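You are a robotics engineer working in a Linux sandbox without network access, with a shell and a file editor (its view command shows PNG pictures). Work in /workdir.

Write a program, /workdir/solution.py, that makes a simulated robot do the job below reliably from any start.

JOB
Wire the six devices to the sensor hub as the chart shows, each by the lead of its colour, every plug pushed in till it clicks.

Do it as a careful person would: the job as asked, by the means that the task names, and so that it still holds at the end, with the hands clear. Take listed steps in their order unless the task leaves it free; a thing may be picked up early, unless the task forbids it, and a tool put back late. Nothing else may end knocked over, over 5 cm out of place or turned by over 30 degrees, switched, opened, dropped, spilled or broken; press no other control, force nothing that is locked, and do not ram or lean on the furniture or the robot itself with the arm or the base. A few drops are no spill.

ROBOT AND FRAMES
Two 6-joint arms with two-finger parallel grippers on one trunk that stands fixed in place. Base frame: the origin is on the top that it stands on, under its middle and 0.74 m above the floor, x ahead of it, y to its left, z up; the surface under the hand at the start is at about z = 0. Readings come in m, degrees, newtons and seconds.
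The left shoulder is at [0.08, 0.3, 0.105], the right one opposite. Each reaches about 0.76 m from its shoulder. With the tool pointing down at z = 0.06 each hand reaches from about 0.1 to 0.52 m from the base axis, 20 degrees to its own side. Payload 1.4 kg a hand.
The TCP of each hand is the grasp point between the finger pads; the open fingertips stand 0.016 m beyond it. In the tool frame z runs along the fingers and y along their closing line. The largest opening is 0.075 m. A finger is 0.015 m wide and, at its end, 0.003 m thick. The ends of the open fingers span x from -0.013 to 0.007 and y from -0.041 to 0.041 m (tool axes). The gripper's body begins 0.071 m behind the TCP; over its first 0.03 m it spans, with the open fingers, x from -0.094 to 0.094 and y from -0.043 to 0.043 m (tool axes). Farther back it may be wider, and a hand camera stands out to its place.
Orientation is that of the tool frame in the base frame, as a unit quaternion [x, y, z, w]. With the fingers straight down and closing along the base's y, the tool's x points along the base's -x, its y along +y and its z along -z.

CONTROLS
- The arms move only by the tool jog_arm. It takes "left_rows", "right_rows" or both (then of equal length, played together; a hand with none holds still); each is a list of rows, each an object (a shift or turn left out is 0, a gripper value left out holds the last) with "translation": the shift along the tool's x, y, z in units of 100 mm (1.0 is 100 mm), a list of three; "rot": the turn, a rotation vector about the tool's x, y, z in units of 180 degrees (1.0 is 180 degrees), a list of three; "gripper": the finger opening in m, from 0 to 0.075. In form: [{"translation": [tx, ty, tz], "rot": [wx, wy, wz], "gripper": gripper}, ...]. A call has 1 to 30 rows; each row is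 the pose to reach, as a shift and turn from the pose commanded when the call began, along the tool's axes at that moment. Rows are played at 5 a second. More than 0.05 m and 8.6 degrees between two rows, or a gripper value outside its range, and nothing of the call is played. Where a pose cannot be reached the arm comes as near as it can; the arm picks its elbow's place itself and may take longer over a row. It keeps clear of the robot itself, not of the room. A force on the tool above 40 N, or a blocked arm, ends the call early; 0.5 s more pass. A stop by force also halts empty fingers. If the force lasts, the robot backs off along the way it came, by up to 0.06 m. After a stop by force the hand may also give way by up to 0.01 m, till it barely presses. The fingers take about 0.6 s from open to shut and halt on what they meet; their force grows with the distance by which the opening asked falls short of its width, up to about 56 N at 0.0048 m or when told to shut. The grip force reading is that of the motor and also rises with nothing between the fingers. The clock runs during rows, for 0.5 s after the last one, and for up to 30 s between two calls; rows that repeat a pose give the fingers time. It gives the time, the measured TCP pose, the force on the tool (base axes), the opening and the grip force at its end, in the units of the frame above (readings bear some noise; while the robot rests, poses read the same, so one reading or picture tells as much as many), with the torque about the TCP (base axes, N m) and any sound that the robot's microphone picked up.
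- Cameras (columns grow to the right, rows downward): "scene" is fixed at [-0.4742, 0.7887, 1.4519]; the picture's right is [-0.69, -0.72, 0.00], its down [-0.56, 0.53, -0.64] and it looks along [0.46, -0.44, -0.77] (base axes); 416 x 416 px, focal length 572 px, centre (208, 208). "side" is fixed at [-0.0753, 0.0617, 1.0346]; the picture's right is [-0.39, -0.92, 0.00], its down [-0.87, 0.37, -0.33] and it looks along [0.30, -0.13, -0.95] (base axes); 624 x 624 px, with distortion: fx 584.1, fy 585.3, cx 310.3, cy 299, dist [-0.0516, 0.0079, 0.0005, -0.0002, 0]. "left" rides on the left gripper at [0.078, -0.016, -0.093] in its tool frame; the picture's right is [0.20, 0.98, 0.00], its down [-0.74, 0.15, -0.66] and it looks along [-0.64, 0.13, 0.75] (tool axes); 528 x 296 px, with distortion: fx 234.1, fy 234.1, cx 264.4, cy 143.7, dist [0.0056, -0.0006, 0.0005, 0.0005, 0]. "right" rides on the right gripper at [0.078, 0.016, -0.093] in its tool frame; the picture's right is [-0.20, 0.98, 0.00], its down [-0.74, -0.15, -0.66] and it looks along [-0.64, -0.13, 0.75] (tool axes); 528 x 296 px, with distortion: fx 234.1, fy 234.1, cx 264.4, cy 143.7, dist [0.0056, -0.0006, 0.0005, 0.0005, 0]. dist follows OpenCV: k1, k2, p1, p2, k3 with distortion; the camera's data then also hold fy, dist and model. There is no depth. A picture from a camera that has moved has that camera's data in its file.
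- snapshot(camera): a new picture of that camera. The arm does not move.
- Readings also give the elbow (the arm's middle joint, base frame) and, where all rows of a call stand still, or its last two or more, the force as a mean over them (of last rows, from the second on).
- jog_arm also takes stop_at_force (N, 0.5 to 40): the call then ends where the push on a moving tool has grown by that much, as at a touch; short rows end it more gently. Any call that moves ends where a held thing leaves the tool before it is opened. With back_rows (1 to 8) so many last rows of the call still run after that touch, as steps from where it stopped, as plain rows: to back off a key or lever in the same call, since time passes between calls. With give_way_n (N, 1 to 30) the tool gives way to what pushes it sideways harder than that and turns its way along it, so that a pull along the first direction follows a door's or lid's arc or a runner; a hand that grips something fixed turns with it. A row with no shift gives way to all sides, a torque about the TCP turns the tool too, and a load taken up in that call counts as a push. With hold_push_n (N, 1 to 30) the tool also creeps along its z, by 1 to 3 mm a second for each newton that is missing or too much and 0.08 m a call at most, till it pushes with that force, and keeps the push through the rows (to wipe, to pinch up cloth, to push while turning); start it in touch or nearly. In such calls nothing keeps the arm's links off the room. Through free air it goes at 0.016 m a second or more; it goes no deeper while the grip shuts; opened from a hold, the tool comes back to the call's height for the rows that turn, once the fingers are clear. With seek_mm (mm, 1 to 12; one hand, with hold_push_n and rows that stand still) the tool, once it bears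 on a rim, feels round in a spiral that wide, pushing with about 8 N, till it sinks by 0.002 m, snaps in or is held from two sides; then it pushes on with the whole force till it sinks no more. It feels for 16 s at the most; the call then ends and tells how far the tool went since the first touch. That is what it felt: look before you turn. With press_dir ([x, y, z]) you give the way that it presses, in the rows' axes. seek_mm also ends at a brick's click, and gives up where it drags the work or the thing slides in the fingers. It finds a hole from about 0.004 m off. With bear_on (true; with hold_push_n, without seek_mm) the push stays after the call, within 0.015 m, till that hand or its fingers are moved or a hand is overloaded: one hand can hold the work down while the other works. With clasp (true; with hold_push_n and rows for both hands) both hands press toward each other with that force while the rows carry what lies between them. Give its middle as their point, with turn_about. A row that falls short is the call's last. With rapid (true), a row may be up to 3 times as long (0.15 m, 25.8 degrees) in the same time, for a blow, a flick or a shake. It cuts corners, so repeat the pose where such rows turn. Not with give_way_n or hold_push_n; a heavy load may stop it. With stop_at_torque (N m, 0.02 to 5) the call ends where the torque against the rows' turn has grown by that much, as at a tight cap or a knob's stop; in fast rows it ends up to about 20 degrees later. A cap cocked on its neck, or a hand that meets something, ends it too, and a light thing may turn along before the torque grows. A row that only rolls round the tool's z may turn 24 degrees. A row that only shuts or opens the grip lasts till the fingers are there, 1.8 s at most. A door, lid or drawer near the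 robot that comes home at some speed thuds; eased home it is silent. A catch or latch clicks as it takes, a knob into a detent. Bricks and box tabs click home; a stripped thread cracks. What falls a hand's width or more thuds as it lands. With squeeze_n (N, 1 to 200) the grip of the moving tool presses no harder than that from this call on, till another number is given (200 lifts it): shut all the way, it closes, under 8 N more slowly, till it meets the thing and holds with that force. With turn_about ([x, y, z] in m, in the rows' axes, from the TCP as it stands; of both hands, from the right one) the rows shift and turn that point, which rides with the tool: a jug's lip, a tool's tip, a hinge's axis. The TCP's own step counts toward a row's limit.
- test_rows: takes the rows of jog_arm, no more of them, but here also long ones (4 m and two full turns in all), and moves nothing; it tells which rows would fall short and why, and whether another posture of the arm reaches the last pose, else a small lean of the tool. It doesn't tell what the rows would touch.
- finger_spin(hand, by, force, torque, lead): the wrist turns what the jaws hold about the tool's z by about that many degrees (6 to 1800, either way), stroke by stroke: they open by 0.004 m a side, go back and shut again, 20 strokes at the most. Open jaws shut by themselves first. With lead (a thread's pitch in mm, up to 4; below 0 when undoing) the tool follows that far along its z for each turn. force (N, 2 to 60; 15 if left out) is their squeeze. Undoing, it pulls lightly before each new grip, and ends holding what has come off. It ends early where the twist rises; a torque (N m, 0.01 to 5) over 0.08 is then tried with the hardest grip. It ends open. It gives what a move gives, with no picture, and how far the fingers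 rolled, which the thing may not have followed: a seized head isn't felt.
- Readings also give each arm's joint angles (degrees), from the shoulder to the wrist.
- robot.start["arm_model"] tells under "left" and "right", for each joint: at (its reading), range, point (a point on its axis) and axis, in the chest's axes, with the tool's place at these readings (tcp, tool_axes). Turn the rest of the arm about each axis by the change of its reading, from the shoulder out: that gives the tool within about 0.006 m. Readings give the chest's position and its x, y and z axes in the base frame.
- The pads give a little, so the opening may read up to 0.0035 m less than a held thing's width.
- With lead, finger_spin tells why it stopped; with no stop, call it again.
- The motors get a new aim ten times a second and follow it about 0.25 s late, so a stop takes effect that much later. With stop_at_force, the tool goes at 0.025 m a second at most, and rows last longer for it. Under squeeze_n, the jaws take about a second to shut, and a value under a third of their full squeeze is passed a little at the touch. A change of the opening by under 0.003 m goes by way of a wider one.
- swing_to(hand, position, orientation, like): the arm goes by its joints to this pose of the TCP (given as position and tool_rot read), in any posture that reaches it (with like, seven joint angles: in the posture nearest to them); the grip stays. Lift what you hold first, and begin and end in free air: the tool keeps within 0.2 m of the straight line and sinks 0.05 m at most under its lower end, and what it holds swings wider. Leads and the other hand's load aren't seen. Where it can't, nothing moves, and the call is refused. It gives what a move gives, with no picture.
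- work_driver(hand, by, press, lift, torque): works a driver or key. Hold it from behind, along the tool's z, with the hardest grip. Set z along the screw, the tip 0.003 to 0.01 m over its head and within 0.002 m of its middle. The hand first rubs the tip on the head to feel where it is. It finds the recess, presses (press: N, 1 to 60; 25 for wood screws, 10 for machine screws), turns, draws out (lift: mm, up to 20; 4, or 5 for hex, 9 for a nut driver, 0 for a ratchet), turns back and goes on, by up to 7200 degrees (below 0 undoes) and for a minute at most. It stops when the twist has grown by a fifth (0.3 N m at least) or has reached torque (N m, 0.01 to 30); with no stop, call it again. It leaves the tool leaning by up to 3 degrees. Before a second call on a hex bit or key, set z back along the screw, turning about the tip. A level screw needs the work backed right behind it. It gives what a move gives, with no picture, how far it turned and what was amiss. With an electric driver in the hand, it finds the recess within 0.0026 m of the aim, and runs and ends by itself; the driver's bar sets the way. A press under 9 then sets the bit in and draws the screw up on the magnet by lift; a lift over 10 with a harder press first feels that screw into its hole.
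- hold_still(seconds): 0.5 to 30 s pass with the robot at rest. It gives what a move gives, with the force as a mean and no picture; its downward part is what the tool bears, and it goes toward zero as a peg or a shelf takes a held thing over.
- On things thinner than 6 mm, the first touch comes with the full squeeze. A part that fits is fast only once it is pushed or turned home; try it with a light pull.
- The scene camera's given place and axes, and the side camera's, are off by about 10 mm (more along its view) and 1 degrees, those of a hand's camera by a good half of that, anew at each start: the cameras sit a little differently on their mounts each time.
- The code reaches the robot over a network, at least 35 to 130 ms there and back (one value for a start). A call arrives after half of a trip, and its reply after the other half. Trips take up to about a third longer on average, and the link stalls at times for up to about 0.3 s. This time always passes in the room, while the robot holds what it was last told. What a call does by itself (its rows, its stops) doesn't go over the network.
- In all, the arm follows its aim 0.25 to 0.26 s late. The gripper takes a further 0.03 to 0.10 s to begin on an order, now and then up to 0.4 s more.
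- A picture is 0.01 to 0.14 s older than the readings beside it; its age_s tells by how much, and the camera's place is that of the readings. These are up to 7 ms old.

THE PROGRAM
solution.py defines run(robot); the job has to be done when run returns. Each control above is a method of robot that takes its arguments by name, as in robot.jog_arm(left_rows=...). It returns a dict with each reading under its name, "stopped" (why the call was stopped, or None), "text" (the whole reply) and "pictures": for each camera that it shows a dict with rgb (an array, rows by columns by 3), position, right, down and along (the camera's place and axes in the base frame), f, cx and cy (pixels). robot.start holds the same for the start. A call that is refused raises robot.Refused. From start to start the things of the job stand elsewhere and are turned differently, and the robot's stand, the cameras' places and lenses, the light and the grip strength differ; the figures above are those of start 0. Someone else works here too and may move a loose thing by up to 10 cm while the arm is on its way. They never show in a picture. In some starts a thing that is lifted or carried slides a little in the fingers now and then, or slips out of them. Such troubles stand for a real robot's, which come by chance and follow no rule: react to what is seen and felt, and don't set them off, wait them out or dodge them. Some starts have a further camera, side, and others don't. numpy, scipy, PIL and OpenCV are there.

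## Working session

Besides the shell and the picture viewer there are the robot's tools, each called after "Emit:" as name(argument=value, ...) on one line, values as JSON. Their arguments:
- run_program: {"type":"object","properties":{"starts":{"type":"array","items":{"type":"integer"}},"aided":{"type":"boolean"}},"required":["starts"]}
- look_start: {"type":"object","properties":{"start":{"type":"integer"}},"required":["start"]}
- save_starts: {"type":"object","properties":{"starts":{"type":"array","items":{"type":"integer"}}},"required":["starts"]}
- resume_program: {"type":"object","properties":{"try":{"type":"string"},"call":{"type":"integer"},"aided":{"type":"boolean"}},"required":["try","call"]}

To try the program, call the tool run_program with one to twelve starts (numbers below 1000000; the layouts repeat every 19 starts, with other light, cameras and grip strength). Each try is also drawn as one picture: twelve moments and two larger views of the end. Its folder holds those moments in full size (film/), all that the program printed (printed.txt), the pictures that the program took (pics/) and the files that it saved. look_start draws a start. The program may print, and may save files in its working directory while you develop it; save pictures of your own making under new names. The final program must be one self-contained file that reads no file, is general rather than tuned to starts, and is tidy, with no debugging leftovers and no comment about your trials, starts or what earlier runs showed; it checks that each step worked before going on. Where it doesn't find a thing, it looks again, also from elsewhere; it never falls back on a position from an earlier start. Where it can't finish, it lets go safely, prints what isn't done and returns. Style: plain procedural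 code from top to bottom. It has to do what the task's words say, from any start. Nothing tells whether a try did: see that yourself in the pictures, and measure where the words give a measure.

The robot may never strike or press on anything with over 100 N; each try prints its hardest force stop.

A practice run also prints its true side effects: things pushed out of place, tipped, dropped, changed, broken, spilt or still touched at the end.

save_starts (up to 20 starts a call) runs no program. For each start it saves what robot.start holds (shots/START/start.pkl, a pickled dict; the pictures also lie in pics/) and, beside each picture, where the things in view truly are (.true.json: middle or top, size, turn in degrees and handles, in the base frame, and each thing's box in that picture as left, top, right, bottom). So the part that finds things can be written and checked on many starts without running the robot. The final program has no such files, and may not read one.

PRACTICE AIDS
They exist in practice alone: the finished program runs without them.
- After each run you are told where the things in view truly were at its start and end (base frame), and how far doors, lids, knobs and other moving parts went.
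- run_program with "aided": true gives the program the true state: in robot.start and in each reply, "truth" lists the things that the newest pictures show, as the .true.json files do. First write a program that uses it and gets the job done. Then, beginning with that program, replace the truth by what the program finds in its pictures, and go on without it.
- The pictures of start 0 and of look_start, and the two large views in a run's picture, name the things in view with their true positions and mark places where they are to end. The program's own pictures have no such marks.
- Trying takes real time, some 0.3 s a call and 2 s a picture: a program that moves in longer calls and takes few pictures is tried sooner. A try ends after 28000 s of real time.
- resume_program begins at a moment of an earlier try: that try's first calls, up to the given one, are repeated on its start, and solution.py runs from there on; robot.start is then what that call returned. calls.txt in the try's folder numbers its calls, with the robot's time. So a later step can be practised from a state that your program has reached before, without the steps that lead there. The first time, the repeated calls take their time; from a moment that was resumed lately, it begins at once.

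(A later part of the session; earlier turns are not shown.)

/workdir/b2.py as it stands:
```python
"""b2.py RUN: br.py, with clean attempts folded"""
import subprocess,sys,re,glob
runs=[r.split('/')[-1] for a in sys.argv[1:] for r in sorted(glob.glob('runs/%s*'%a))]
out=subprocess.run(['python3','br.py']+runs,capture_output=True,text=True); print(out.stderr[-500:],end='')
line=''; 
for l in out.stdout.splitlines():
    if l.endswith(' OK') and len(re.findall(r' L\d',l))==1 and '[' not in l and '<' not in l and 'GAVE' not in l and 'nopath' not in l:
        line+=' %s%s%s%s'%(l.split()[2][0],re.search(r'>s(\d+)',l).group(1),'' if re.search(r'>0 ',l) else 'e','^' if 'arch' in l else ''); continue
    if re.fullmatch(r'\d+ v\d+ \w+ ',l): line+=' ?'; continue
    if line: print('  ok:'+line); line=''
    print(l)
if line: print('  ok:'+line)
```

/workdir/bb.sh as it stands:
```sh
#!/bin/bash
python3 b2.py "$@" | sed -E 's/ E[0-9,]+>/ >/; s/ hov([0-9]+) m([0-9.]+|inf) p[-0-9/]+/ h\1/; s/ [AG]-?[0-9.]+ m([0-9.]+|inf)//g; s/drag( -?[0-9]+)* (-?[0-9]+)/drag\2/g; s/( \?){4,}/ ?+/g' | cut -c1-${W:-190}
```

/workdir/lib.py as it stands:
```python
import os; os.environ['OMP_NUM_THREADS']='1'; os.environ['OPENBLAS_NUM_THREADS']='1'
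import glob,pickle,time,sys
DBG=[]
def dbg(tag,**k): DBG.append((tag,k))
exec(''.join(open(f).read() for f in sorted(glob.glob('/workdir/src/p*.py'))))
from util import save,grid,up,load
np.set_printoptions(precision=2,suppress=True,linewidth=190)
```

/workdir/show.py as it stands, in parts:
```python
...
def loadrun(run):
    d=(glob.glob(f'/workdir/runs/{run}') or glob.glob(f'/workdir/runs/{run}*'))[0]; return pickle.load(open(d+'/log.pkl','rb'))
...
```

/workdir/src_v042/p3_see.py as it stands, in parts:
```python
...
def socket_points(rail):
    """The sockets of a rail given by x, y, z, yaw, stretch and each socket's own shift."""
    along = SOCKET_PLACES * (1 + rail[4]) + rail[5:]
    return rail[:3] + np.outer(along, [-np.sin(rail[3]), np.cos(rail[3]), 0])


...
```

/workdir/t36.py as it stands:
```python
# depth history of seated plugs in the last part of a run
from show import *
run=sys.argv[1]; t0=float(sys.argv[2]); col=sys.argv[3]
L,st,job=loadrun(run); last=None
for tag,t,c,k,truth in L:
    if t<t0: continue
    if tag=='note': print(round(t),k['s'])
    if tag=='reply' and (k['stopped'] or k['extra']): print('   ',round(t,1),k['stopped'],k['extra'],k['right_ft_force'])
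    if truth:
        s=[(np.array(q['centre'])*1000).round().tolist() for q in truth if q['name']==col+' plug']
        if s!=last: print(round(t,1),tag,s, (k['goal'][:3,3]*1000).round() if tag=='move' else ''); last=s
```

Emit:
run_program(starts=[75,76,68,181,182,183,184,185,186,187,188,192], aided=true)

```text
start 75: the program ran to its end; ended at 1823 s after 1547 calls; force stops 2, the hardest at 45 N; side effects: none; picture: runs/042_start75/film.png
truly, at the start (base frame, m): grey lead middle [0.236, 0.155, 0.005]; grey plug middle [0.342, 0.231, 0.007], turned -68.0 degrees; grey plug middle [0.358, 0.168, 0.007], turned -66.0 degrees; yellow lead middle [0.26, 0.148, 0.005]; yellow plug middle [0.379, 0.096, 0.007], turned -125.0 degrees; yellow plug middle [0.333, 0.047, 0.007], turned -129.0 degrees; orange lead middle [0.298, 0.212, 0.004]; orange plug middle [0.404, 0.282, 0.007], turned -71.0 degrees; orange plug middle [0.424, 0.223, 0.007], turned -73.0 degrees; blue lead middle [0.251, -0.216, 0.004]; blue plug middle [0.345, -0.136, 0.007], turned -64.0 degrees; blue plug middle [0.377, -0.192, 0.007], turned -64.0 degrees; green lead middle [0.253, -0.309, 0.004]; green plug middle [0.379, -0.327, 0.007], turned -112.0 degrees; green plug middle [0.354, -0.385, 0.007], turned -112.0 degrees; purple lead middle [0.283, 0.003, 0.003]
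truly, at the end (base frame, m): grey lead middle [0.408, 0.234, 0.028]; grey plug middle [0.455, 0.075, 0.035], turned -90.0 degrees; grey plug middle [0.455, 0.387, 0.035], turned -90.0 degrees; yellow lead middle [0.416, 0.212, 0.026]; yellow plug middle [0.454, 0.118, 0.034], turned -92.0 degrees; yellow plug middle [0.455, 0.297, 0.035], turned 90.0 degrees; orange lead middle [0.418, 0.134, 0.033]; orange plug middle [0.455, 0.207, 0.035], turned 94.0 degrees; orange plug middle [0.455, -0.009, 0.035], turned -91.0 degrees; blue lead middle [0.353, -0.081, 0.026]; blue plug middle [0.455, -0.183, 0.035], turned 92.0 degrees; blue plug middle [0.455, 0.033, 0.034], turned -89.0 degrees; green lead middle [0.363, -0.176, 0.025]; green plug middle [0.455, -0.273, 0.035], turned 90.0 degrees; green plug middle [0.455, -0.093, 0.035], turned 90.0 degrees; purple lead middle [0.373, -0.205, 0.024]
filled 12 clock 1822.5

start 76: the program ran to its end; ended at 1398 s after 1158 calls; force stops 0; side effects: none; picture: runs/042_start76/film.png
truly, at the start (base frame, m): grey lead middle [0.224, 0.185, 0.003]; grey plug middle [0.345, 0.223, 0.007], turned -88.0 degrees; grey plug middle [0.348, 0.159, 0.007], turned -88.0 degrees; yellow lead middle [0.211, 0.069, 0.004]; yellow plug middle [0.337, 0.093, 0.007], turned -95.0 degrees; yellow plug middle [0.329, 0.024, 0.007], turned -91.0 degrees; orange lead middle [0.22, 0.319, 0.003]; orange plug middle [0.334, 0.373, 0.007], turned -79.0 degrees; orange plug middle [0.347, 0.31, 0.007], turned -79.0 degrees; blue lead middle [0.197, -0.149, 0.003]; blue plug middle [0.317, -0.186, 0.007], turned -122.0 degrees; blue plug middle [0.284, -0.241, 0.007], turned -122.0 degrees; green lead middle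 [0.213, -0.401, 0.003]; green plug middle [0.318, -0.33, 0.007], turned -70.0 degrees; green plug middle [0.339, -0.39, 0.007], turned -70.0 degrees; purple lead middle [0.259, 0.001, 0.003]
truly, at the end (base frame, m): grey lead middle [0.316, 0.224, 0.022]; grey plug middle [0.405, 0.387, 0.035], turned -90.0 degrees; grey plug middle [0.405, 0.075, 0.035], turned -91.0 degrees; yellow lead middle [0.289, 0.209, 0.018]; yellow plug middle [0.405, 0.297, 0.035], turned -90.0 degrees; yellow plug middle [0.405, 0.117, 0.035], turned -91.0 degrees; orange lead middle [0.321, 0.109, 0.019]; orange plug middle [0.405, -0.009, 0.034], turned -91.0 degrees; orange plug middle [0.405, 0.207, 0.035], turned -90.0 degrees; blue lead middle [0.313, -0.074, 0.022]; blue plug middle [0.405, -0.183, 0.035], turned -91.0 degrees; blue plug middle [0.405, 0.033, 0.035], turned -90.0 degrees; green lead middle [0.303, -0.18, 0.025]; green plug middle [0.405, -0.273, 0.035], turned -91.0 degrees; green plug middle [0.405, -0.093, 0.034], turned -90.0 degrees; purple lead middle [0.317, -0.216, 0.026]
filled 12 clock 1398.0

start 68: the program ran to its end; ended at 1152 s after 956 calls; force stops 3, the hardest at 40 N; side effects: none; picture: runs/042_start68/film.png
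truly, at the start (base frame, m): grey lead middle [0.252, 0.242, 0.003]; grey plug middle [0.374, 0.277, 0.007], turned -89.0 degrees; grey plug middle [0.376, 0.213, 0.007], turned -89.0 degrees; yellow lead middle [0.209, 0.124, 0.003]; yellow plug middle [0.334, 0.146, 0.007], turned -95.0 degrees; yellow plug middle [0.329, 0.082, 0.007], turned -95.0 degrees; orange lead middle [0.239, 0.347, 0.003]; orange plug middle [0.358, 0.391, 0.007], turned -84.0 degrees; orange plug middle [0.364, 0.328, 0.007], turned -84.0 degrees; blue lead middle [0.281, -0.182, 0.003]; blue plug middle [0.383, -0.107, 0.007], turned -68.0 degrees; blue plug middle [0.406, -0.166, 0.007], turned -68.0 degrees; green lead middle [0.277, -0.343, 0.003]; green plug middle [0.377, -0.265, 0.007], turned -67.0 degrees; green plug middle [0.402, -0.324, 0.007], turned -67.0 degrees; purple lead middle [0.229, 0.027, 0.003]
truly, at the end (base frame, m): grey lead middle [0.401, 0.271, 0.033]; grey plug middle [0.455, 0.437, 0.035], turned -89.0 degrees; grey plug middle [0.454, 0.126, 0.035], turned -93.0 degrees; yellow lead middle [0.347, 0.276, 0.019]; yellow plug middle [0.455, 0.347, 0.035], turned -91.0 degrees; yellow plug middle [0.454, 0.167, 0.034], turned -92.0 degrees; orange lead middle [0.36, 0.15, 0.025]; orange plug middle [0.455, 0.041, 0.035], turned -92.0 degrees; orange plug middle [0.455, 0.257, 0.035], turned -90.0 degrees; blue lead middle [0.375, -0.034, 0.02]; blue plug middle [0.455, -0.133, 0.035], turned -90.0 degrees; blue plug middle [0.455, 0.083, 0.035], turned -90.0 degrees; green lead middle [0.356, -0.137, 0.018]; green plug middle [0.455, -0.223, 0.035], turned -90.0 degrees; green plug middle [0.455, -0.043, 0.035], turned -89.0 degrees; purple lead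 middle [0.37, -0.152, 0.022]
filled 12 clock 1152.3

start 181: the program ran to its end; ended at 1433 s after 1267 calls; force stops 3, the hardest at 43 N; side effects: none; picture: runs/042_start181/film.png
truly, at the start (base frame, m): grey lead middle [0.236, 0.185, 0.004]; grey plug middle [0.356, 0.215, 0.007], turned -92.0 degrees; grey plug middle [0.36, 0.145, 0.007], turned -95.0 degrees; yellow lead middle [0.234, 0.058, 0.003]; yellow plug middle [0.36, 0.043, 0.007], turned -111.0 degrees; yellow plug middle [0.336, -0.017, 0.007], turned -111.0 degrees; orange lead middle [0.312, 0.258, 0.003]; orange plug middle [0.401, 0.351, 0.007], turned -58.0 degrees; orange plug middle [0.432, 0.294, 0.007], turned -58.0 degrees; blue lead middle [0.212, -0.18, 0.003]; blue plug middle [0.335, -0.209, 0.007], turned -118.0 degrees; blue plug middle [0.305, -0.265, 0.007], turned -118.0 degrees; green lead middle [0.282, -0.417, 0.003]; green plug middle [0.397, -0.363, 0.007], turned -80.0 degrees; green plug middle [0.408, -0.427, 0.007], turned -80.0 degrees; purple lead middle [0.297, -0.228, 0.009]
truly, at the end (base frame, m): grey lead middle [0.367, 0.175, 0.02]; grey plug middle [0.455, 0.337, 0.035], turned -90.0 degrees; grey plug middle [0.455, 0.025, 0.035], turned -90.0 degrees; yellow lead middle [0.358, 0.154, 0.019]; yellow plug middle [0.455, 0.067, 0.035], turned -90.0 degrees; yellow plug middle [0.455, 0.247, 0.035], turned -90.0 degrees; orange lead middle [0.352, 0.062, 0.017]; orange plug middle [0.454, -0.059, 0.034], turned 88.0 degrees; orange plug middle [0.455, 0.157, 0.035], turned -89.0 degrees; blue lead middle [0.354, -0.129, 0.025]; blue plug middle [0.455, -0.233, 0.035], turned -90.0 degrees; blue plug middle [0.455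, -0.017, 0.035], turned -90.0 degrees; green lead middle [0.341, -0.233, 0.023]; green plug middle [0.455, -0.143, 0.035], turned -89.0 degrees; green plug middle [0.455, -0.323, 0.035], turned -89.0 degrees; purple lead middle [0.39, -0.255, 0.039]
filled 12 clock 1433.3

start 182: the program ran to its end; ended at 1299 s after 1085 calls; force stops 1, the hardest at 44 N; side effects: none; picture: runs/042_start182/film.png
truly, at the start (base frame, m): grey lead middle [0.252, 0.242, 0.003]; grey plug middle [0.374, 0.277, 0.007], turned -89.0 degrees; grey plug middle [0.376, 0.213, 0.007], turned -89.0 degrees; yellow lead middle [0.209, 0.124, 0.003]; yellow plug middle [0.334, 0.146, 0.007], turned -95.0 degrees; yellow plug middle [0.329, 0.082, 0.007], turned -95.0 degrees; orange lead middle [0.239, 0.347, 0.003]; orange plug middle [0.358, 0.391, 0.007], turned -84.0 degrees; orange plug middle [0.364, 0.328, 0.007], turned -84.0 degrees; blue lead middle [0.281, -0.182, 0.003]; blue plug middle [0.383, -0.107, 0.007], turned -68.0 degrees; blue plug middle [0.406, -0.166, 0.007], turned -68.0 degrees; green lead middle [0.277, -0.343, 0.003]; green plug middle [0.377, -0.265, 0.007], turned -67.0 degrees; green plug middle [0.402, -0.324, 0.007], turned -67.0 degrees; purple lead middle [0.229, 0.027, 0.003]
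truly, at the end (base frame, m): grey lead middle [0.369, 0.279, 0.041]; grey plug middle [0.455, 0.125, 0.035], turned 89.0 degrees; grey plug middle [0.455, 0.437, 0.035], turned -90.0 degrees; yellow lead middle [0.375, 0.237, 0.029]; yellow plug middle [0.455, 0.167, 0.035], turned -90.0 degrees; yellow plug middle [0.455, 0.347, 0.035], turned -90.0 degrees; orange lead middle [0.343, 0.148, 0.019]; orange plug middle [0.455, 0.257, 0.035], turned -89.0 degrees; orange plug middle [0.455, 0.041, 0.035], turned -90.0 degrees; blue lead middle [0.349, -0.028, 0.023]; blue plug middle [0.455, 0.083, 0.035], turned 90.0 degrees; blue plug middle [0.455, -0.133, 0.035], turned -88.0 degrees; green lead middle [0.358, -0.132, 0.017]; green plug middle [0.455, -0.223, 0.035], turned -91.0 degrees; green plug middle [0.455, -0.043, 0.034], turned -90.0 degrees; purple lead middle [0.364, -0.157, 0.02]
filled 12 clock 1299.1

start 183: the program ran to its end; ended at 1225 s after 1020 calls; force stops 0; side effects: none; picture: runs/042_start183/film.png
truly, at the start (base frame, m): grey lead middle [0.194, 0.114, 0.004]; grey plug middle [0.319, 0.153, 0.007], turned -86.0 degrees; grey plug middle [0.312, 0.1, 0.007], turned -79.0 degrees; yellow lead middle [0.227, 0.047, 0.004]; yellow plug middle [0.353, 0.032, 0.007], turned -111.0 degrees; yellow plug middle [0.331, -0.024, 0.007], turned -115.0 degrees; orange lead middle [0.296, 0.239, 0.003]; orange plug middle [0.375, 0.338, 0.007], turned -53.0 degrees; orange plug middle [0.414, 0.287, 0.007], turned -53.0 degrees; blue lead middle [0.158, -0.15, 0.003]; blue plug middle [0.284, -0.162, 0.007], turned -110.0 degrees; blue plug middle [0.262, -0.222, 0.007], turned -110.0 degrees; green lead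 middle [0.21, -0.341, 0.003]; green plug middle [0.336, -0.358, 0.007], turned -112.0 degrees; green plug middle [0.311, -0.417, 0.007], turned -112.0 degrees; purple lead middle [0.278, -0.04, 0.003]
truly, at the end (base frame, m): grey lead middle [0.367, 0.179, 0.018]; grey plug middle [0.455, 0.337, 0.035], turned -90.0 degrees; grey plug middle [0.455, 0.025, 0.034], turned -90.0 degrees; yellow lead middle [0.359, 0.16, 0.018]; yellow plug middle [0.455, 0.067, 0.035], turned -90.0 degrees; yellow plug middle [0.455, 0.247, 0.035], turned -89.0 degrees; orange lead middle [0.343, 0.048, 0.018]; orange plug middle [0.455, 0.157, 0.035], turned -90.0 degrees; orange plug middle [0.455, -0.059, 0.034], turned -90.0 degrees; blue lead middle [0.345, -0.126, 0.017]; blue plug middle [0.455, -0.017, 0.035], turned -89.0 degrees; blue plug middle [0.455, -0.233, 0.035], turned -90.0 degrees; green lead middle [0.361, -0.237, 0.016]; green plug middle [0.455, -0.323, 0.035], turned -90.0 degrees; green plug middle [0.455, -0.143, 0.035], turned -89.0 degrees; purple lead middle [0.365, -0.254, 0.02]
filled 12 clock 1225.2

start 184: the program ran to its end; ended at 1514 s after 1203 calls; force stops 3, the hardest at 46 N; side effects: none; picture: runs/042_start184/film.png
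truly, at the start (base frame, m): grey lead middle [0.253, 0.019, 0.004]; grey plug middle [0.378, 0.043, 0.007], turned -94.0 degrees; grey plug middle [0.373, -0.021, 0.007], turned -94.0 degrees; yellow lead middle [0.267, -0.022, 0.003]; yellow plug middle [0.39, 0.01, 0.007], turned -90.0 degrees; yellow plug middle [0.39, -0.054, 0.007], turned -90.0 degrees; orange lead middle [0.288, 0.117, 0.003]; orange plug middle [0.388, 0.195, 0.007], turned -67.0 degrees; orange plug middle [0.413, 0.136, 0.007], turned -67.0 degrees; blue lead middle [0.298, -0.338, 0.003]; blue plug middle [0.389, -0.249, 0.007], turned -60.0 degrees; blue plug middle [0.421, -0.305, 0.007], turned -60.0 degrees; green lead middle [0.258, -0.445, 0.003]; green plug middle [0.376, -0.398, 0.007], turned -83.0 degrees; green plug middle [0.384, -0.462, 0.007], turned -83.0 degrees; purple lead middle [0.225, -0.143, 0.003]
truly, at the end (base frame, m): grey lead middle [0.387, 0.131, 0.026]; grey plug middle [0.455, -0.025, 0.035], turned -90.0 degrees; grey plug middle [0.455, 0.287, 0.036], turned -145.0 degrees; yellow lead middle [0.373, 0.115, 0.021]; yellow plug middle [0.455, 0.017, 0.035], turned -91.0 degrees; yellow plug middle [0.455, 0.197, 0.035], turned -90.0 degrees; orange lead middle [0.384, 0.036, 0.029]; orange plug middle [0.455, -0.109, 0.035], turned -91.0 degrees; orange plug middle [0.455, 0.107, 0.035], turned -90.0 degrees; blue lead middle [0.344, -0.175, 0.016]; blue plug middle [0.455, -0.067, 0.034], turned -90.0 degrees; blue plug middle [0.455, -0.283, 0.035], turned -90.0 degrees; green lead middle [0.358, -0.283, 0.019]; green plug middle [0.455, -0.373, 0.035], turned -90.0 degrees; green plug middle [0.455, -0.193, 0.035], turned -90.0 degrees; purple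 lead middle [0.371, -0.305, 0.027]
filled 12 clock 1513.5

start 185: the program ran to its end; ended at 1171 s after 984 calls; force stops 1, the hardest at 47 N; side effects: none; picture: runs/042_start185/film.png
truly, at the start (base frame, m): grey lead middle [0.294, 0.209, 0.003]; grey plug middle [0.385, 0.299, 0.007], turned -57.0 degrees; grey plug middle [0.412, 0.245, 0.007], turned -59.0 degrees; yellow lead middle [0.237, 0.137, 0.005]; yellow plug middle [0.358, 0.147, 0.007], turned -100.0 degrees; yellow plug middle [0.358, 0.085, 0.007], turned -102.0 degrees; orange lead middle [0.259, 0.458, 0.003]; orange plug middle [0.376, 0.411, 0.007], turned -127.0 degrees; orange plug middle [0.338, 0.359, 0.007], turned -127.0 degrees; blue lead middle [0.293, -0.136, 0.004]; blue plug middle [0.418, -0.115, 0.007], turned -95.0 degrees; blue plug middle [0.412, -0.178, 0.007], turned -96.0 degrees; green lead middle [0.193, -0.123, 0.003]; green plug middle [0.319, -0.139, 0.007], turned -112.0 degrees; green plug middle [0.294, -0.199, 0.007], turned -112.0 degrees; purple lead middle [0.278, -0.027, 0.003]
truly, at the end (base frame, m): grey lead middle [0.369, 0.278, 0.032]; grey plug middle [0.455, 0.125, 0.035], turned 90.0 degrees; grey plug middle [0.455, 0.437, 0.035], turned -89.0 degrees; yellow lead middle [0.36, 0.25, 0.018]; yellow plug middle [0.455, 0.167, 0.034], turned -90.0 degrees; yellow plug middle [0.455, 0.347, 0.035], turned -90.0 degrees; orange lead middle [0.352, 0.163, 0.026]; orange plug middle [0.455, 0.041, 0.035], turned -90.0 degrees; orange plug middle [0.455, 0.257, 0.035], turned -90.0 degrees; blue lead middle [0.344, -0.023, 0.018]; blue plug middle [0.455, -0.133, 0.036], turned -90.0 degrees; green lead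 middle [0.34, -0.135, 0.016]; green plug middle [0.455, -0.043, 0.035], turned -90.0 degrees; green plug middle [0.455, -0.223, 0.035], turned -90.0 degrees; purple lead middle [0.366, -0.154, 0.029]; purple plug middle [0.453, -0.313, 0.035], turned -89.0 degrees
filled 12 clock 1171.0

start 186: the program ran to its end; ended at 1145 s after 972 calls; force stops 3, the hardest at 46 N; side effects: none; picture: runs/042_start186/film.png
truly, at the start (base frame, m): grey lead middle [0.213, 0.21, 0.003]; grey plug middle [0.339, 0.199, 0.007], turned -110.0 degrees; grey plug middle [0.318, 0.139, 0.007], turned -110.0 degrees; yellow lead middle [0.283, 0.095, 0.003]; yellow plug middle [0.409, 0.105, 0.007], turned -100.0 degrees; yellow plug middle [0.398, 0.042, 0.007], turned -100.0 degrees; orange lead middle [0.289, 0.299, 0.003]; orange plug middle [0.404, 0.351, 0.007], turned -80.0 degrees; orange plug middle [0.415, 0.288, 0.007], turned -80.0 degrees; blue lead middle [0.245, -0.15, 0.006]; blue plug middle [0.364, -0.177, 0.007], turned -119.0 degrees; blue plug middle [0.339, -0.242, 0.007], turned -121.0 degrees; green lead middle [0.2, -0.433, 0.003]; green plug middle [0.303, -0.36, 0.007], turned -69.0 degrees; green plug middle [0.326, -0.42, 0.007], turned -69.0 degrees; purple lead middle [0.254, -0.117, 0.004]
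truly, at the end (base frame, m): grey lead middle [0.366, 0.181, 0.022]; grey plug middle [0.455, 0.337, 0.035], turned -90.0 degrees; grey plug middle [0.455, 0.025, 0.035], turned -90.0 degrees; yellow lead middle [0.34, 0.155, 0.015]; yellow plug middle [0.455, 0.247, 0.035], turned -90.0 degrees; yellow plug middle [0.455, 0.067, 0.035], turned -90.0 degrees; orange lead middle [0.357, 0.05, 0.027]; orange plug middle [0.455, -0.059, 0.035], turned -91.0 degrees; orange plug middle [0.455, 0.157, 0.035], turned -90.0 degrees; blue lead middle [0.346, -0.126, 0.015]; blue plug middle [0.455, -0.017, 0.036], turned -91.0 degrees; blue plug middle [0.455, -0.233, 0.035], turned -90.0 degrees; green lead middle [0.36, -0.236, 0.017]; green plug middle [0.455, -0.323, 0.035], turned -91.0 degrees; green plug middle [0.455, -0.143, 0.035], turned -90.0 degrees; purple lead middle [0.37, -0.256, 0.029]
filled 12 clock 1144.7

start 187: the program ran to its end; ended at 1220 s after 1035 calls; force stops 1, the hardest at 45 N; side effects: none; picture: runs/042_start187/film.png
truly, at the start (base frame, m): grey lead middle [0.301, 0.256, 0.003]; grey plug middle [0.422, 0.217, 0.007], turned -123.0 degrees; grey plug middle [0.387, 0.163, 0.007], turned -123.0 degrees; yellow lead middle [0.239, 0.119, 0.003]; yellow plug middle [0.365, 0.103, 0.007], turned -112.0 degrees; yellow plug middle [0.341, 0.044, 0.007], turned -112.0 degrees; orange lead middle [0.294, 0.379, 0.003]; orange plug middle [0.42, 0.362, 0.007], turned -112.0 degrees; orange plug middle [0.396, 0.303, 0.007], turned -112.0 degrees; blue lead middle [0.241, -0.141, 0.003]; blue plug middle [0.365, -0.169, 0.007], turned -117.0 degrees; blue plug middle [0.335, -0.226, 0.007], turned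 -117.0 degrees; green lead middle [0.291, -0.269, 0.003]; green plug middle [0.418, -0.234, 0.007], turned -100.0 degrees; green plug middle [0.406, -0.298, 0.007], turned -100.0 degrees; purple lead middle [0.297, -0.005, 0.003]
truly, at the end (base frame, m): grey lead middle [0.365, 0.226, 0.024]; grey plug middle [0.455, 0.387, 0.035], turned -89.0 degrees; grey plug middle [0.455, 0.075, 0.035], turned -90.0 degrees; yellow lead middle [0.339, 0.208, 0.018]; yellow plug middle [0.455, 0.297, 0.035], turned -90.0 degrees; yellow plug middle [0.455, 0.117, 0.035], turned -89.0 degrees; orange lead middle [0.373, 0.11, 0.02]; orange plug middle [0.455, -0.009, 0.035], turned -90.0 degrees; orange plug middle [0.455, 0.207, 0.035], turned -90.0 degrees; blue lead middle [0.355, -0.085, 0.026]; blue plug middle [0.455, -0.183, 0.035], turned -90.0 degrees; blue plug middle [0.455, 0.033, 0.035], turned -90.0 degrees; green lead middle [0.359, -0.181, 0.016]; green plug middle [0.455, -0.273, 0.035], turned -90.0 degrees; green plug middle [0.455, -0.093, 0.034], turned -90.0 degrees; purple lead middle [0.364, -0.211, 0.027]
filled 12 clock 1220.2

start 188: the program ran to its end; ended at 967 s after 810 calls; force stops 1, the hardest at 40 N; side effects: none; picture: runs/042_start188/film.png
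truly, at the start (base frame, m): grey lead middle [0.255, 0.142, 0.004]; grey plug middle [0.369, 0.201, 0.007], turned -76.0 degrees; grey plug middle [0.379, 0.138, 0.007], turned -80.0 degrees; yellow lead middle [0.277, 0.08, 0.004]; yellow plug middle [0.403, 0.051, 0.007], turned -115.0 degrees; yellow plug middle [0.369, -0.002, 0.007], turned -117.0 degrees; orange lead middle [0.294, 0.324, 0.003]; orange plug middle [0.413, 0.369, 0.007], turned -83.0 degrees; orange plug middle [0.42, 0.306, 0.007], turned -83.0 degrees; blue lead middle [0.24, -0.259, 0.003]; blue plug middle [0.342, -0.184, 0.007], turned -68.0 degrees; blue plug middle [0.365, -0.244, 0.007], turned -68.0 degrees; green lead middle [0.298, -0.364, 0.003]; green plug middle [0.423, -0.343, 0.007], turned -95.0 degrees; green plug middle [0.418, -0.407, 0.007], turned -95.0 degrees; purple lead middle [0.292, -0.018, 0.003]
truly, at the end (base frame, m): grey lead middle [0.367, 0.181, 0.018]; grey plug middle [0.455, 0.337, 0.035], turned -90.0 degrees; grey plug middle [0.455, 0.025, 0.035], turned -90.0 degrees; yellow lead middle [0.359, 0.151, 0.02]; yellow plug middle [0.455, 0.067, 0.035], turned -90.0 degrees; yellow plug middle [0.455, 0.247, 0.035], turned -90.0 degrees; orange lead middle [0.351, 0.065, 0.03]; orange plug middle [0.455, -0.059, 0.035], turned -90.0 degrees; orange plug middle [0.455, 0.157, 0.034], turned -90.0 degrees; blue lead middle [0.344, -0.125, 0.016]; blue plug middle [0.455, -0.017, 0.035], turned -90.0 degrees; blue plug middle [0.455, -0.233, 0.034], turned -90.0 degrees; green lead middle [0.339, -0.235, 0.015]; green plug middle [0.455, -0.143, 0.034], turned -89.0 degrees; green plug middle [0.455, -0.323, 0.034], turned -89.0 degrees; purple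 lead middle [0.364, -0.258, 0.022]
filled 12 clock 967.0

start 192: the program ran to its end; ended at 1293 s after 1057 calls; force stops 0; side effects: none; picture: runs/042_start192/film.png
truly, at the start (base frame, m): grey lead middle [0.229, 0.125, 0.003]; grey plug middle [0.331, 0.201, 0.007], turned -68.0 degrees; grey plug middle [0.355, 0.142, 0.007], turned -68.0 degrees; yellow lead middle [0.231, -0.026, 0.004]; yellow plug middle [0.336, 0.046, 0.007], turned -68.0 degrees; yellow plug middle [0.357, -0.015, 0.007], turned -70.0 degrees; orange lead middle [0.25, 0.3, 0.003]; orange plug middle [0.373, 0.333, 0.007], turned -89.0 degrees; orange plug middle [0.373, 0.269, 0.007], turned -89.0 degrees; blue lead middle [0.256, -0.175, 0.003]; blue plug middle [0.38, -0.201, 0.007], turned -116.0 degrees; blue plug middle [0.351, -0.258, 0.007], turned -116.0 degrees; green lead middle [0.296, -0.382, 0.003]; green plug middle [0.409, -0.324, 0.007], turned -77.0 degrees; green plug middle [0.423, -0.387, 0.007], turned -77.0 degrees; purple lead middle [0.284, -0.093, 0.004]
truly, at the end (base frame, m): grey lead middle [0.373, 0.187, 0.022]; grey plug middle [0.455, 0.337, 0.036], turned -88.0 degrees; grey plug middle [0.455, 0.025, 0.035], turned -90.0 degrees; yellow lead middle [0.34, 0.158, 0.015]; yellow plug middle [0.455, 0.247, 0.035], turned -89.0 degrees; yellow plug middle [0.455, 0.067, 0.035], turned -90.0 degrees; orange lead middle [0.344, 0.049, 0.017]; orange plug middle [0.455, 0.157, 0.035], turned -89.0 degrees; orange plug middle [0.455, -0.059, 0.034], turned -90.0 degrees; blue lead middle [0.345, -0.127, 0.015]; blue plug middle [0.455, -0.017, 0.035], turned -90.0 degrees; blue plug middle [0.455, -0.233, 0.035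], turned -91.0 degrees; green lead middle [0.358, -0.235, 0.018]; green plug middle [0.455, -0.323, 0.034], turned -90.0 degrees; green plug middle [0.455, -0.143, 0.035], turned -90.0 degrees; purple lead middle [0.37, -0.256, 0.029]
filled 12 clock 1292.8
```

```bash
cd /workdir; python3 t37.py 042; python3 t36.py 042_start185 0 purple | grep -v "None {'stops" | awk 'NR>0' | grep -E "45[0-9]\.0, -31|work11|snap|pop" | cut -c1-170 | tail -40; W=220 ./bb.sh 042_start185
```

```text
144 [-37.4  -30.7  -27.23 -25.8  -24.    -9.75  -1.  ]
[(8, 4), (9, 46), (10, 70)]
[(8, 1), (9, 4), (10, 115)]
[(8, 1), (9, 5), (10, 114)]
[(8, 1), (9, 6), (10, 113)]
('42_start181', 6, -23.4, 8, 10, 9, 9)
('42_start184', 0, -27.1, 8, 10, 10, 10)
('42_start185', 11, -3.5, 8, 8, 8, 8)
('42_start75', 4, -27.3, 8, 10, 10, 10)
    89.1 None {'heard': 'snap'} [0.3, -0.2, 0.3]
    129.9 None {'heard': 'snap'} [-0.3, 0.2, 0.5]
    171.2 None {'heard': 'snap'} [0.8, 0.8, -0.5]
    246.9 None {'heard': 'snap'} [0.3, 0.3, -0.8]
    284.4 None {'heard': 'snap'} [-12.1, 0.2, -3.4]
    369.4 None {'heard': 'snap'} [0.2, 0.3, -0.7]
    385.9 None {'heard': 'pop'} [0.2, -1.0, -0.1]
    449.1 None {'heard': 'snap'} [0.1, 1.0, -0.1]
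    494.3 None {'heard': 'snap'} [-1.0, 0.5, -1.5]
    563.1 None {'heard': 'snap'} [-14.0, -2.1, -10.3]
    604.5 stopped in row 3 (right hand): the arm was blocked; the commanded pose is now the measured one {'heard': 'snap', 'stops so far': 1, 'stopped in row 3 (right han
    673.9 None {'heard': 'snap', 'stops so far': 1} [-18.8, -5.0, -5.1]
    689.3 None {'heard': 'pop', 'stops so far': 1} [0.0, -0.7, 0.9]
    752.9 None {'heard': 'snap', 'stops so far': 1} [-12.4, 0.9, -7.0]
    796.6 None {'heard': 'snap', 'stops so far': 1} [-18.7, -6.4, -3.4]
    812.8 None {'heard': 'pop', 'stops so far': 1} [-0.3, -1.9, 2.5]
    895.0 None {'heard': 'snap', 'stops so far': 1} [-21.8, -6.8, -2.9]
907.4 look [[454.0, -312.0, 35.0]] 
926.0 look [[454.0, -312.0, 35.0]] 
    931.6 None {'heard': 'snap', 'stops so far': 1} [-19.5, -3.3, -3.0]
948.4 look [[454.0, -312.0, 35.0]] 
960.2 look [[454.0, -312.0, 35.0]] 
970.5 stopped [[453.0, -313.0, 35.0]] 
970 work11:17False
== 042_start185  chart 0.27 0.99  plan y3 g4 o2 y1 p7 o6 g0 b9 b5 g10 g8 p11
  ok: y3 g4 o2 y1^ p7
295 v41 oran 399,462 y43 m0.01 >s6 l h42 >0 arch6 L45:3/7/15 OK STRESS >s0 SWAP <pop> work4:-19True LIFT(135,115) L47:3/7/14 OK
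  ok: g4
507 v53 purp 407,-97 y-13 m0.02 >s11 r ASIDE h54 >-30 drag-1 down(359,-64,8,0)
  ok: b9
572 v60 gree 293,-198 y-23 m0.01|318,-138 y-22 m0.01 >s10 r h61 >0 L64:1/3/7/13 [604 blocked]/11 OK
611 v65 gree 384,-113 y2 m0.02 >s8 r h66 >26 arch6 L69:3/6/14 OK STRESS >s11 SWAP <pop> work7:-15True LIFT(-14,6) L71:4/7/14 OK
762 v72 purp 309,-28 y59 m0.02 >s7 r h73 >0 L76:3/7/14 OK STRESS >s5 SWAP <pop> work9:-15True LIFT(-144,-145) L78:2/5/8 L80:3/8/16 OK
904 v81 blue 407,-122 y-31 m0.01 >s9 r h82 >0 L85:1/4/13 OK [970 F 47 N] work11:17False work10:17False work9:17False work8:17False work7:17False work6:17False work5:17False work4:17False work3:17False work2:17False work1
```

```bash
cd /workdir && cat > t38.py <<'E'
# depth of the purple plugs whenever the truth lists them
from show import *
import collections
for d in sorted(sum([glob.glob('runs/%s_*'%r) for r in sys.argv[1:]],[])):
    L,st,job=loadrun(d.split('/')[1]); face=0.47 if job['rail'][0]>0.445 else 0.42; S=socket_points(job['rail'])
    def dep(truth,s):
        for q in truth or []:
            if q['name'].endswith(' plug') and abs(q['centre'][1]-S[s,1])<0.012 and abs(q['centre'][2]-0.035)<0.008 and q['centre'][0]>face-0.04: return round((q['centre'][0]-face)*1000)+25
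    h=[]
    for tag,t,c,k,tr in L:
        x=dep(tr,11)
        if x is not None and (not h or h[-1]!=x): h.append(x)
        if tag=='filled' and k['socket']==11: h.append('F')
        if tag=='note' and k['s'].startswith('work11'): h.append(k['s'][6:])
    print(d[6:],*h)
E
python3 t38.py 038 041 042; python3 -c "
from show import *
L,st,job=loadrun('042_start185')
tr=[x[4] for x in L if x[4]]
import collections
print(collections.Counter(len(t) for t in tr)); print([q['name'] for q in tr[-1]])"
```

```text
38_start104 F :16False
38_start173 0 F :-19True
38_start50 F :16False
38_start51 F :16False
38_start52 F :16False
38_start53 F :16False
38_start54 F :16False
38_start55 F :16False
38_start56 F :16False
38_start57 F :-15True F :16False
38_start58 F :16False
38_start59 -1 F :-15True F :-15True
41_start116 -1 F :16False
41_start64 F :16False
41_start65 F :16False
41_start68 F :16False
41_start71 F :16False
41_start74 F :16False
41_start75 F
41_start76 F
41_start78 F :16False
41_start80 F :16False
41_start95 F :16False
41_start97 F :16False
42_start181 F :17False
42_start182 F :17False
42_start183 F :17False
42_start184 F 10 9 :17False 9
42_start185 F 9 8 :17False 8
42_start186 F :17False
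42_start187 F F :17False
42_start188 F :17False
42_start192 -2 F 9 10 :17False 10
42_start68 F :17False
42_start75 F 9 :17False 9
42_start76 F F :17False
Counter({16: 1129})
['grey lead', 'grey plug', 'grey plug', 'yellow lead', 'yellow plug', 'yellow plug', 'orange lead', 'orange plug', 'orange plug', 'blue lead', 'blue plug', 'green lead', 'green plug', 'green plug', 'purple lead', 'purple plug']
```

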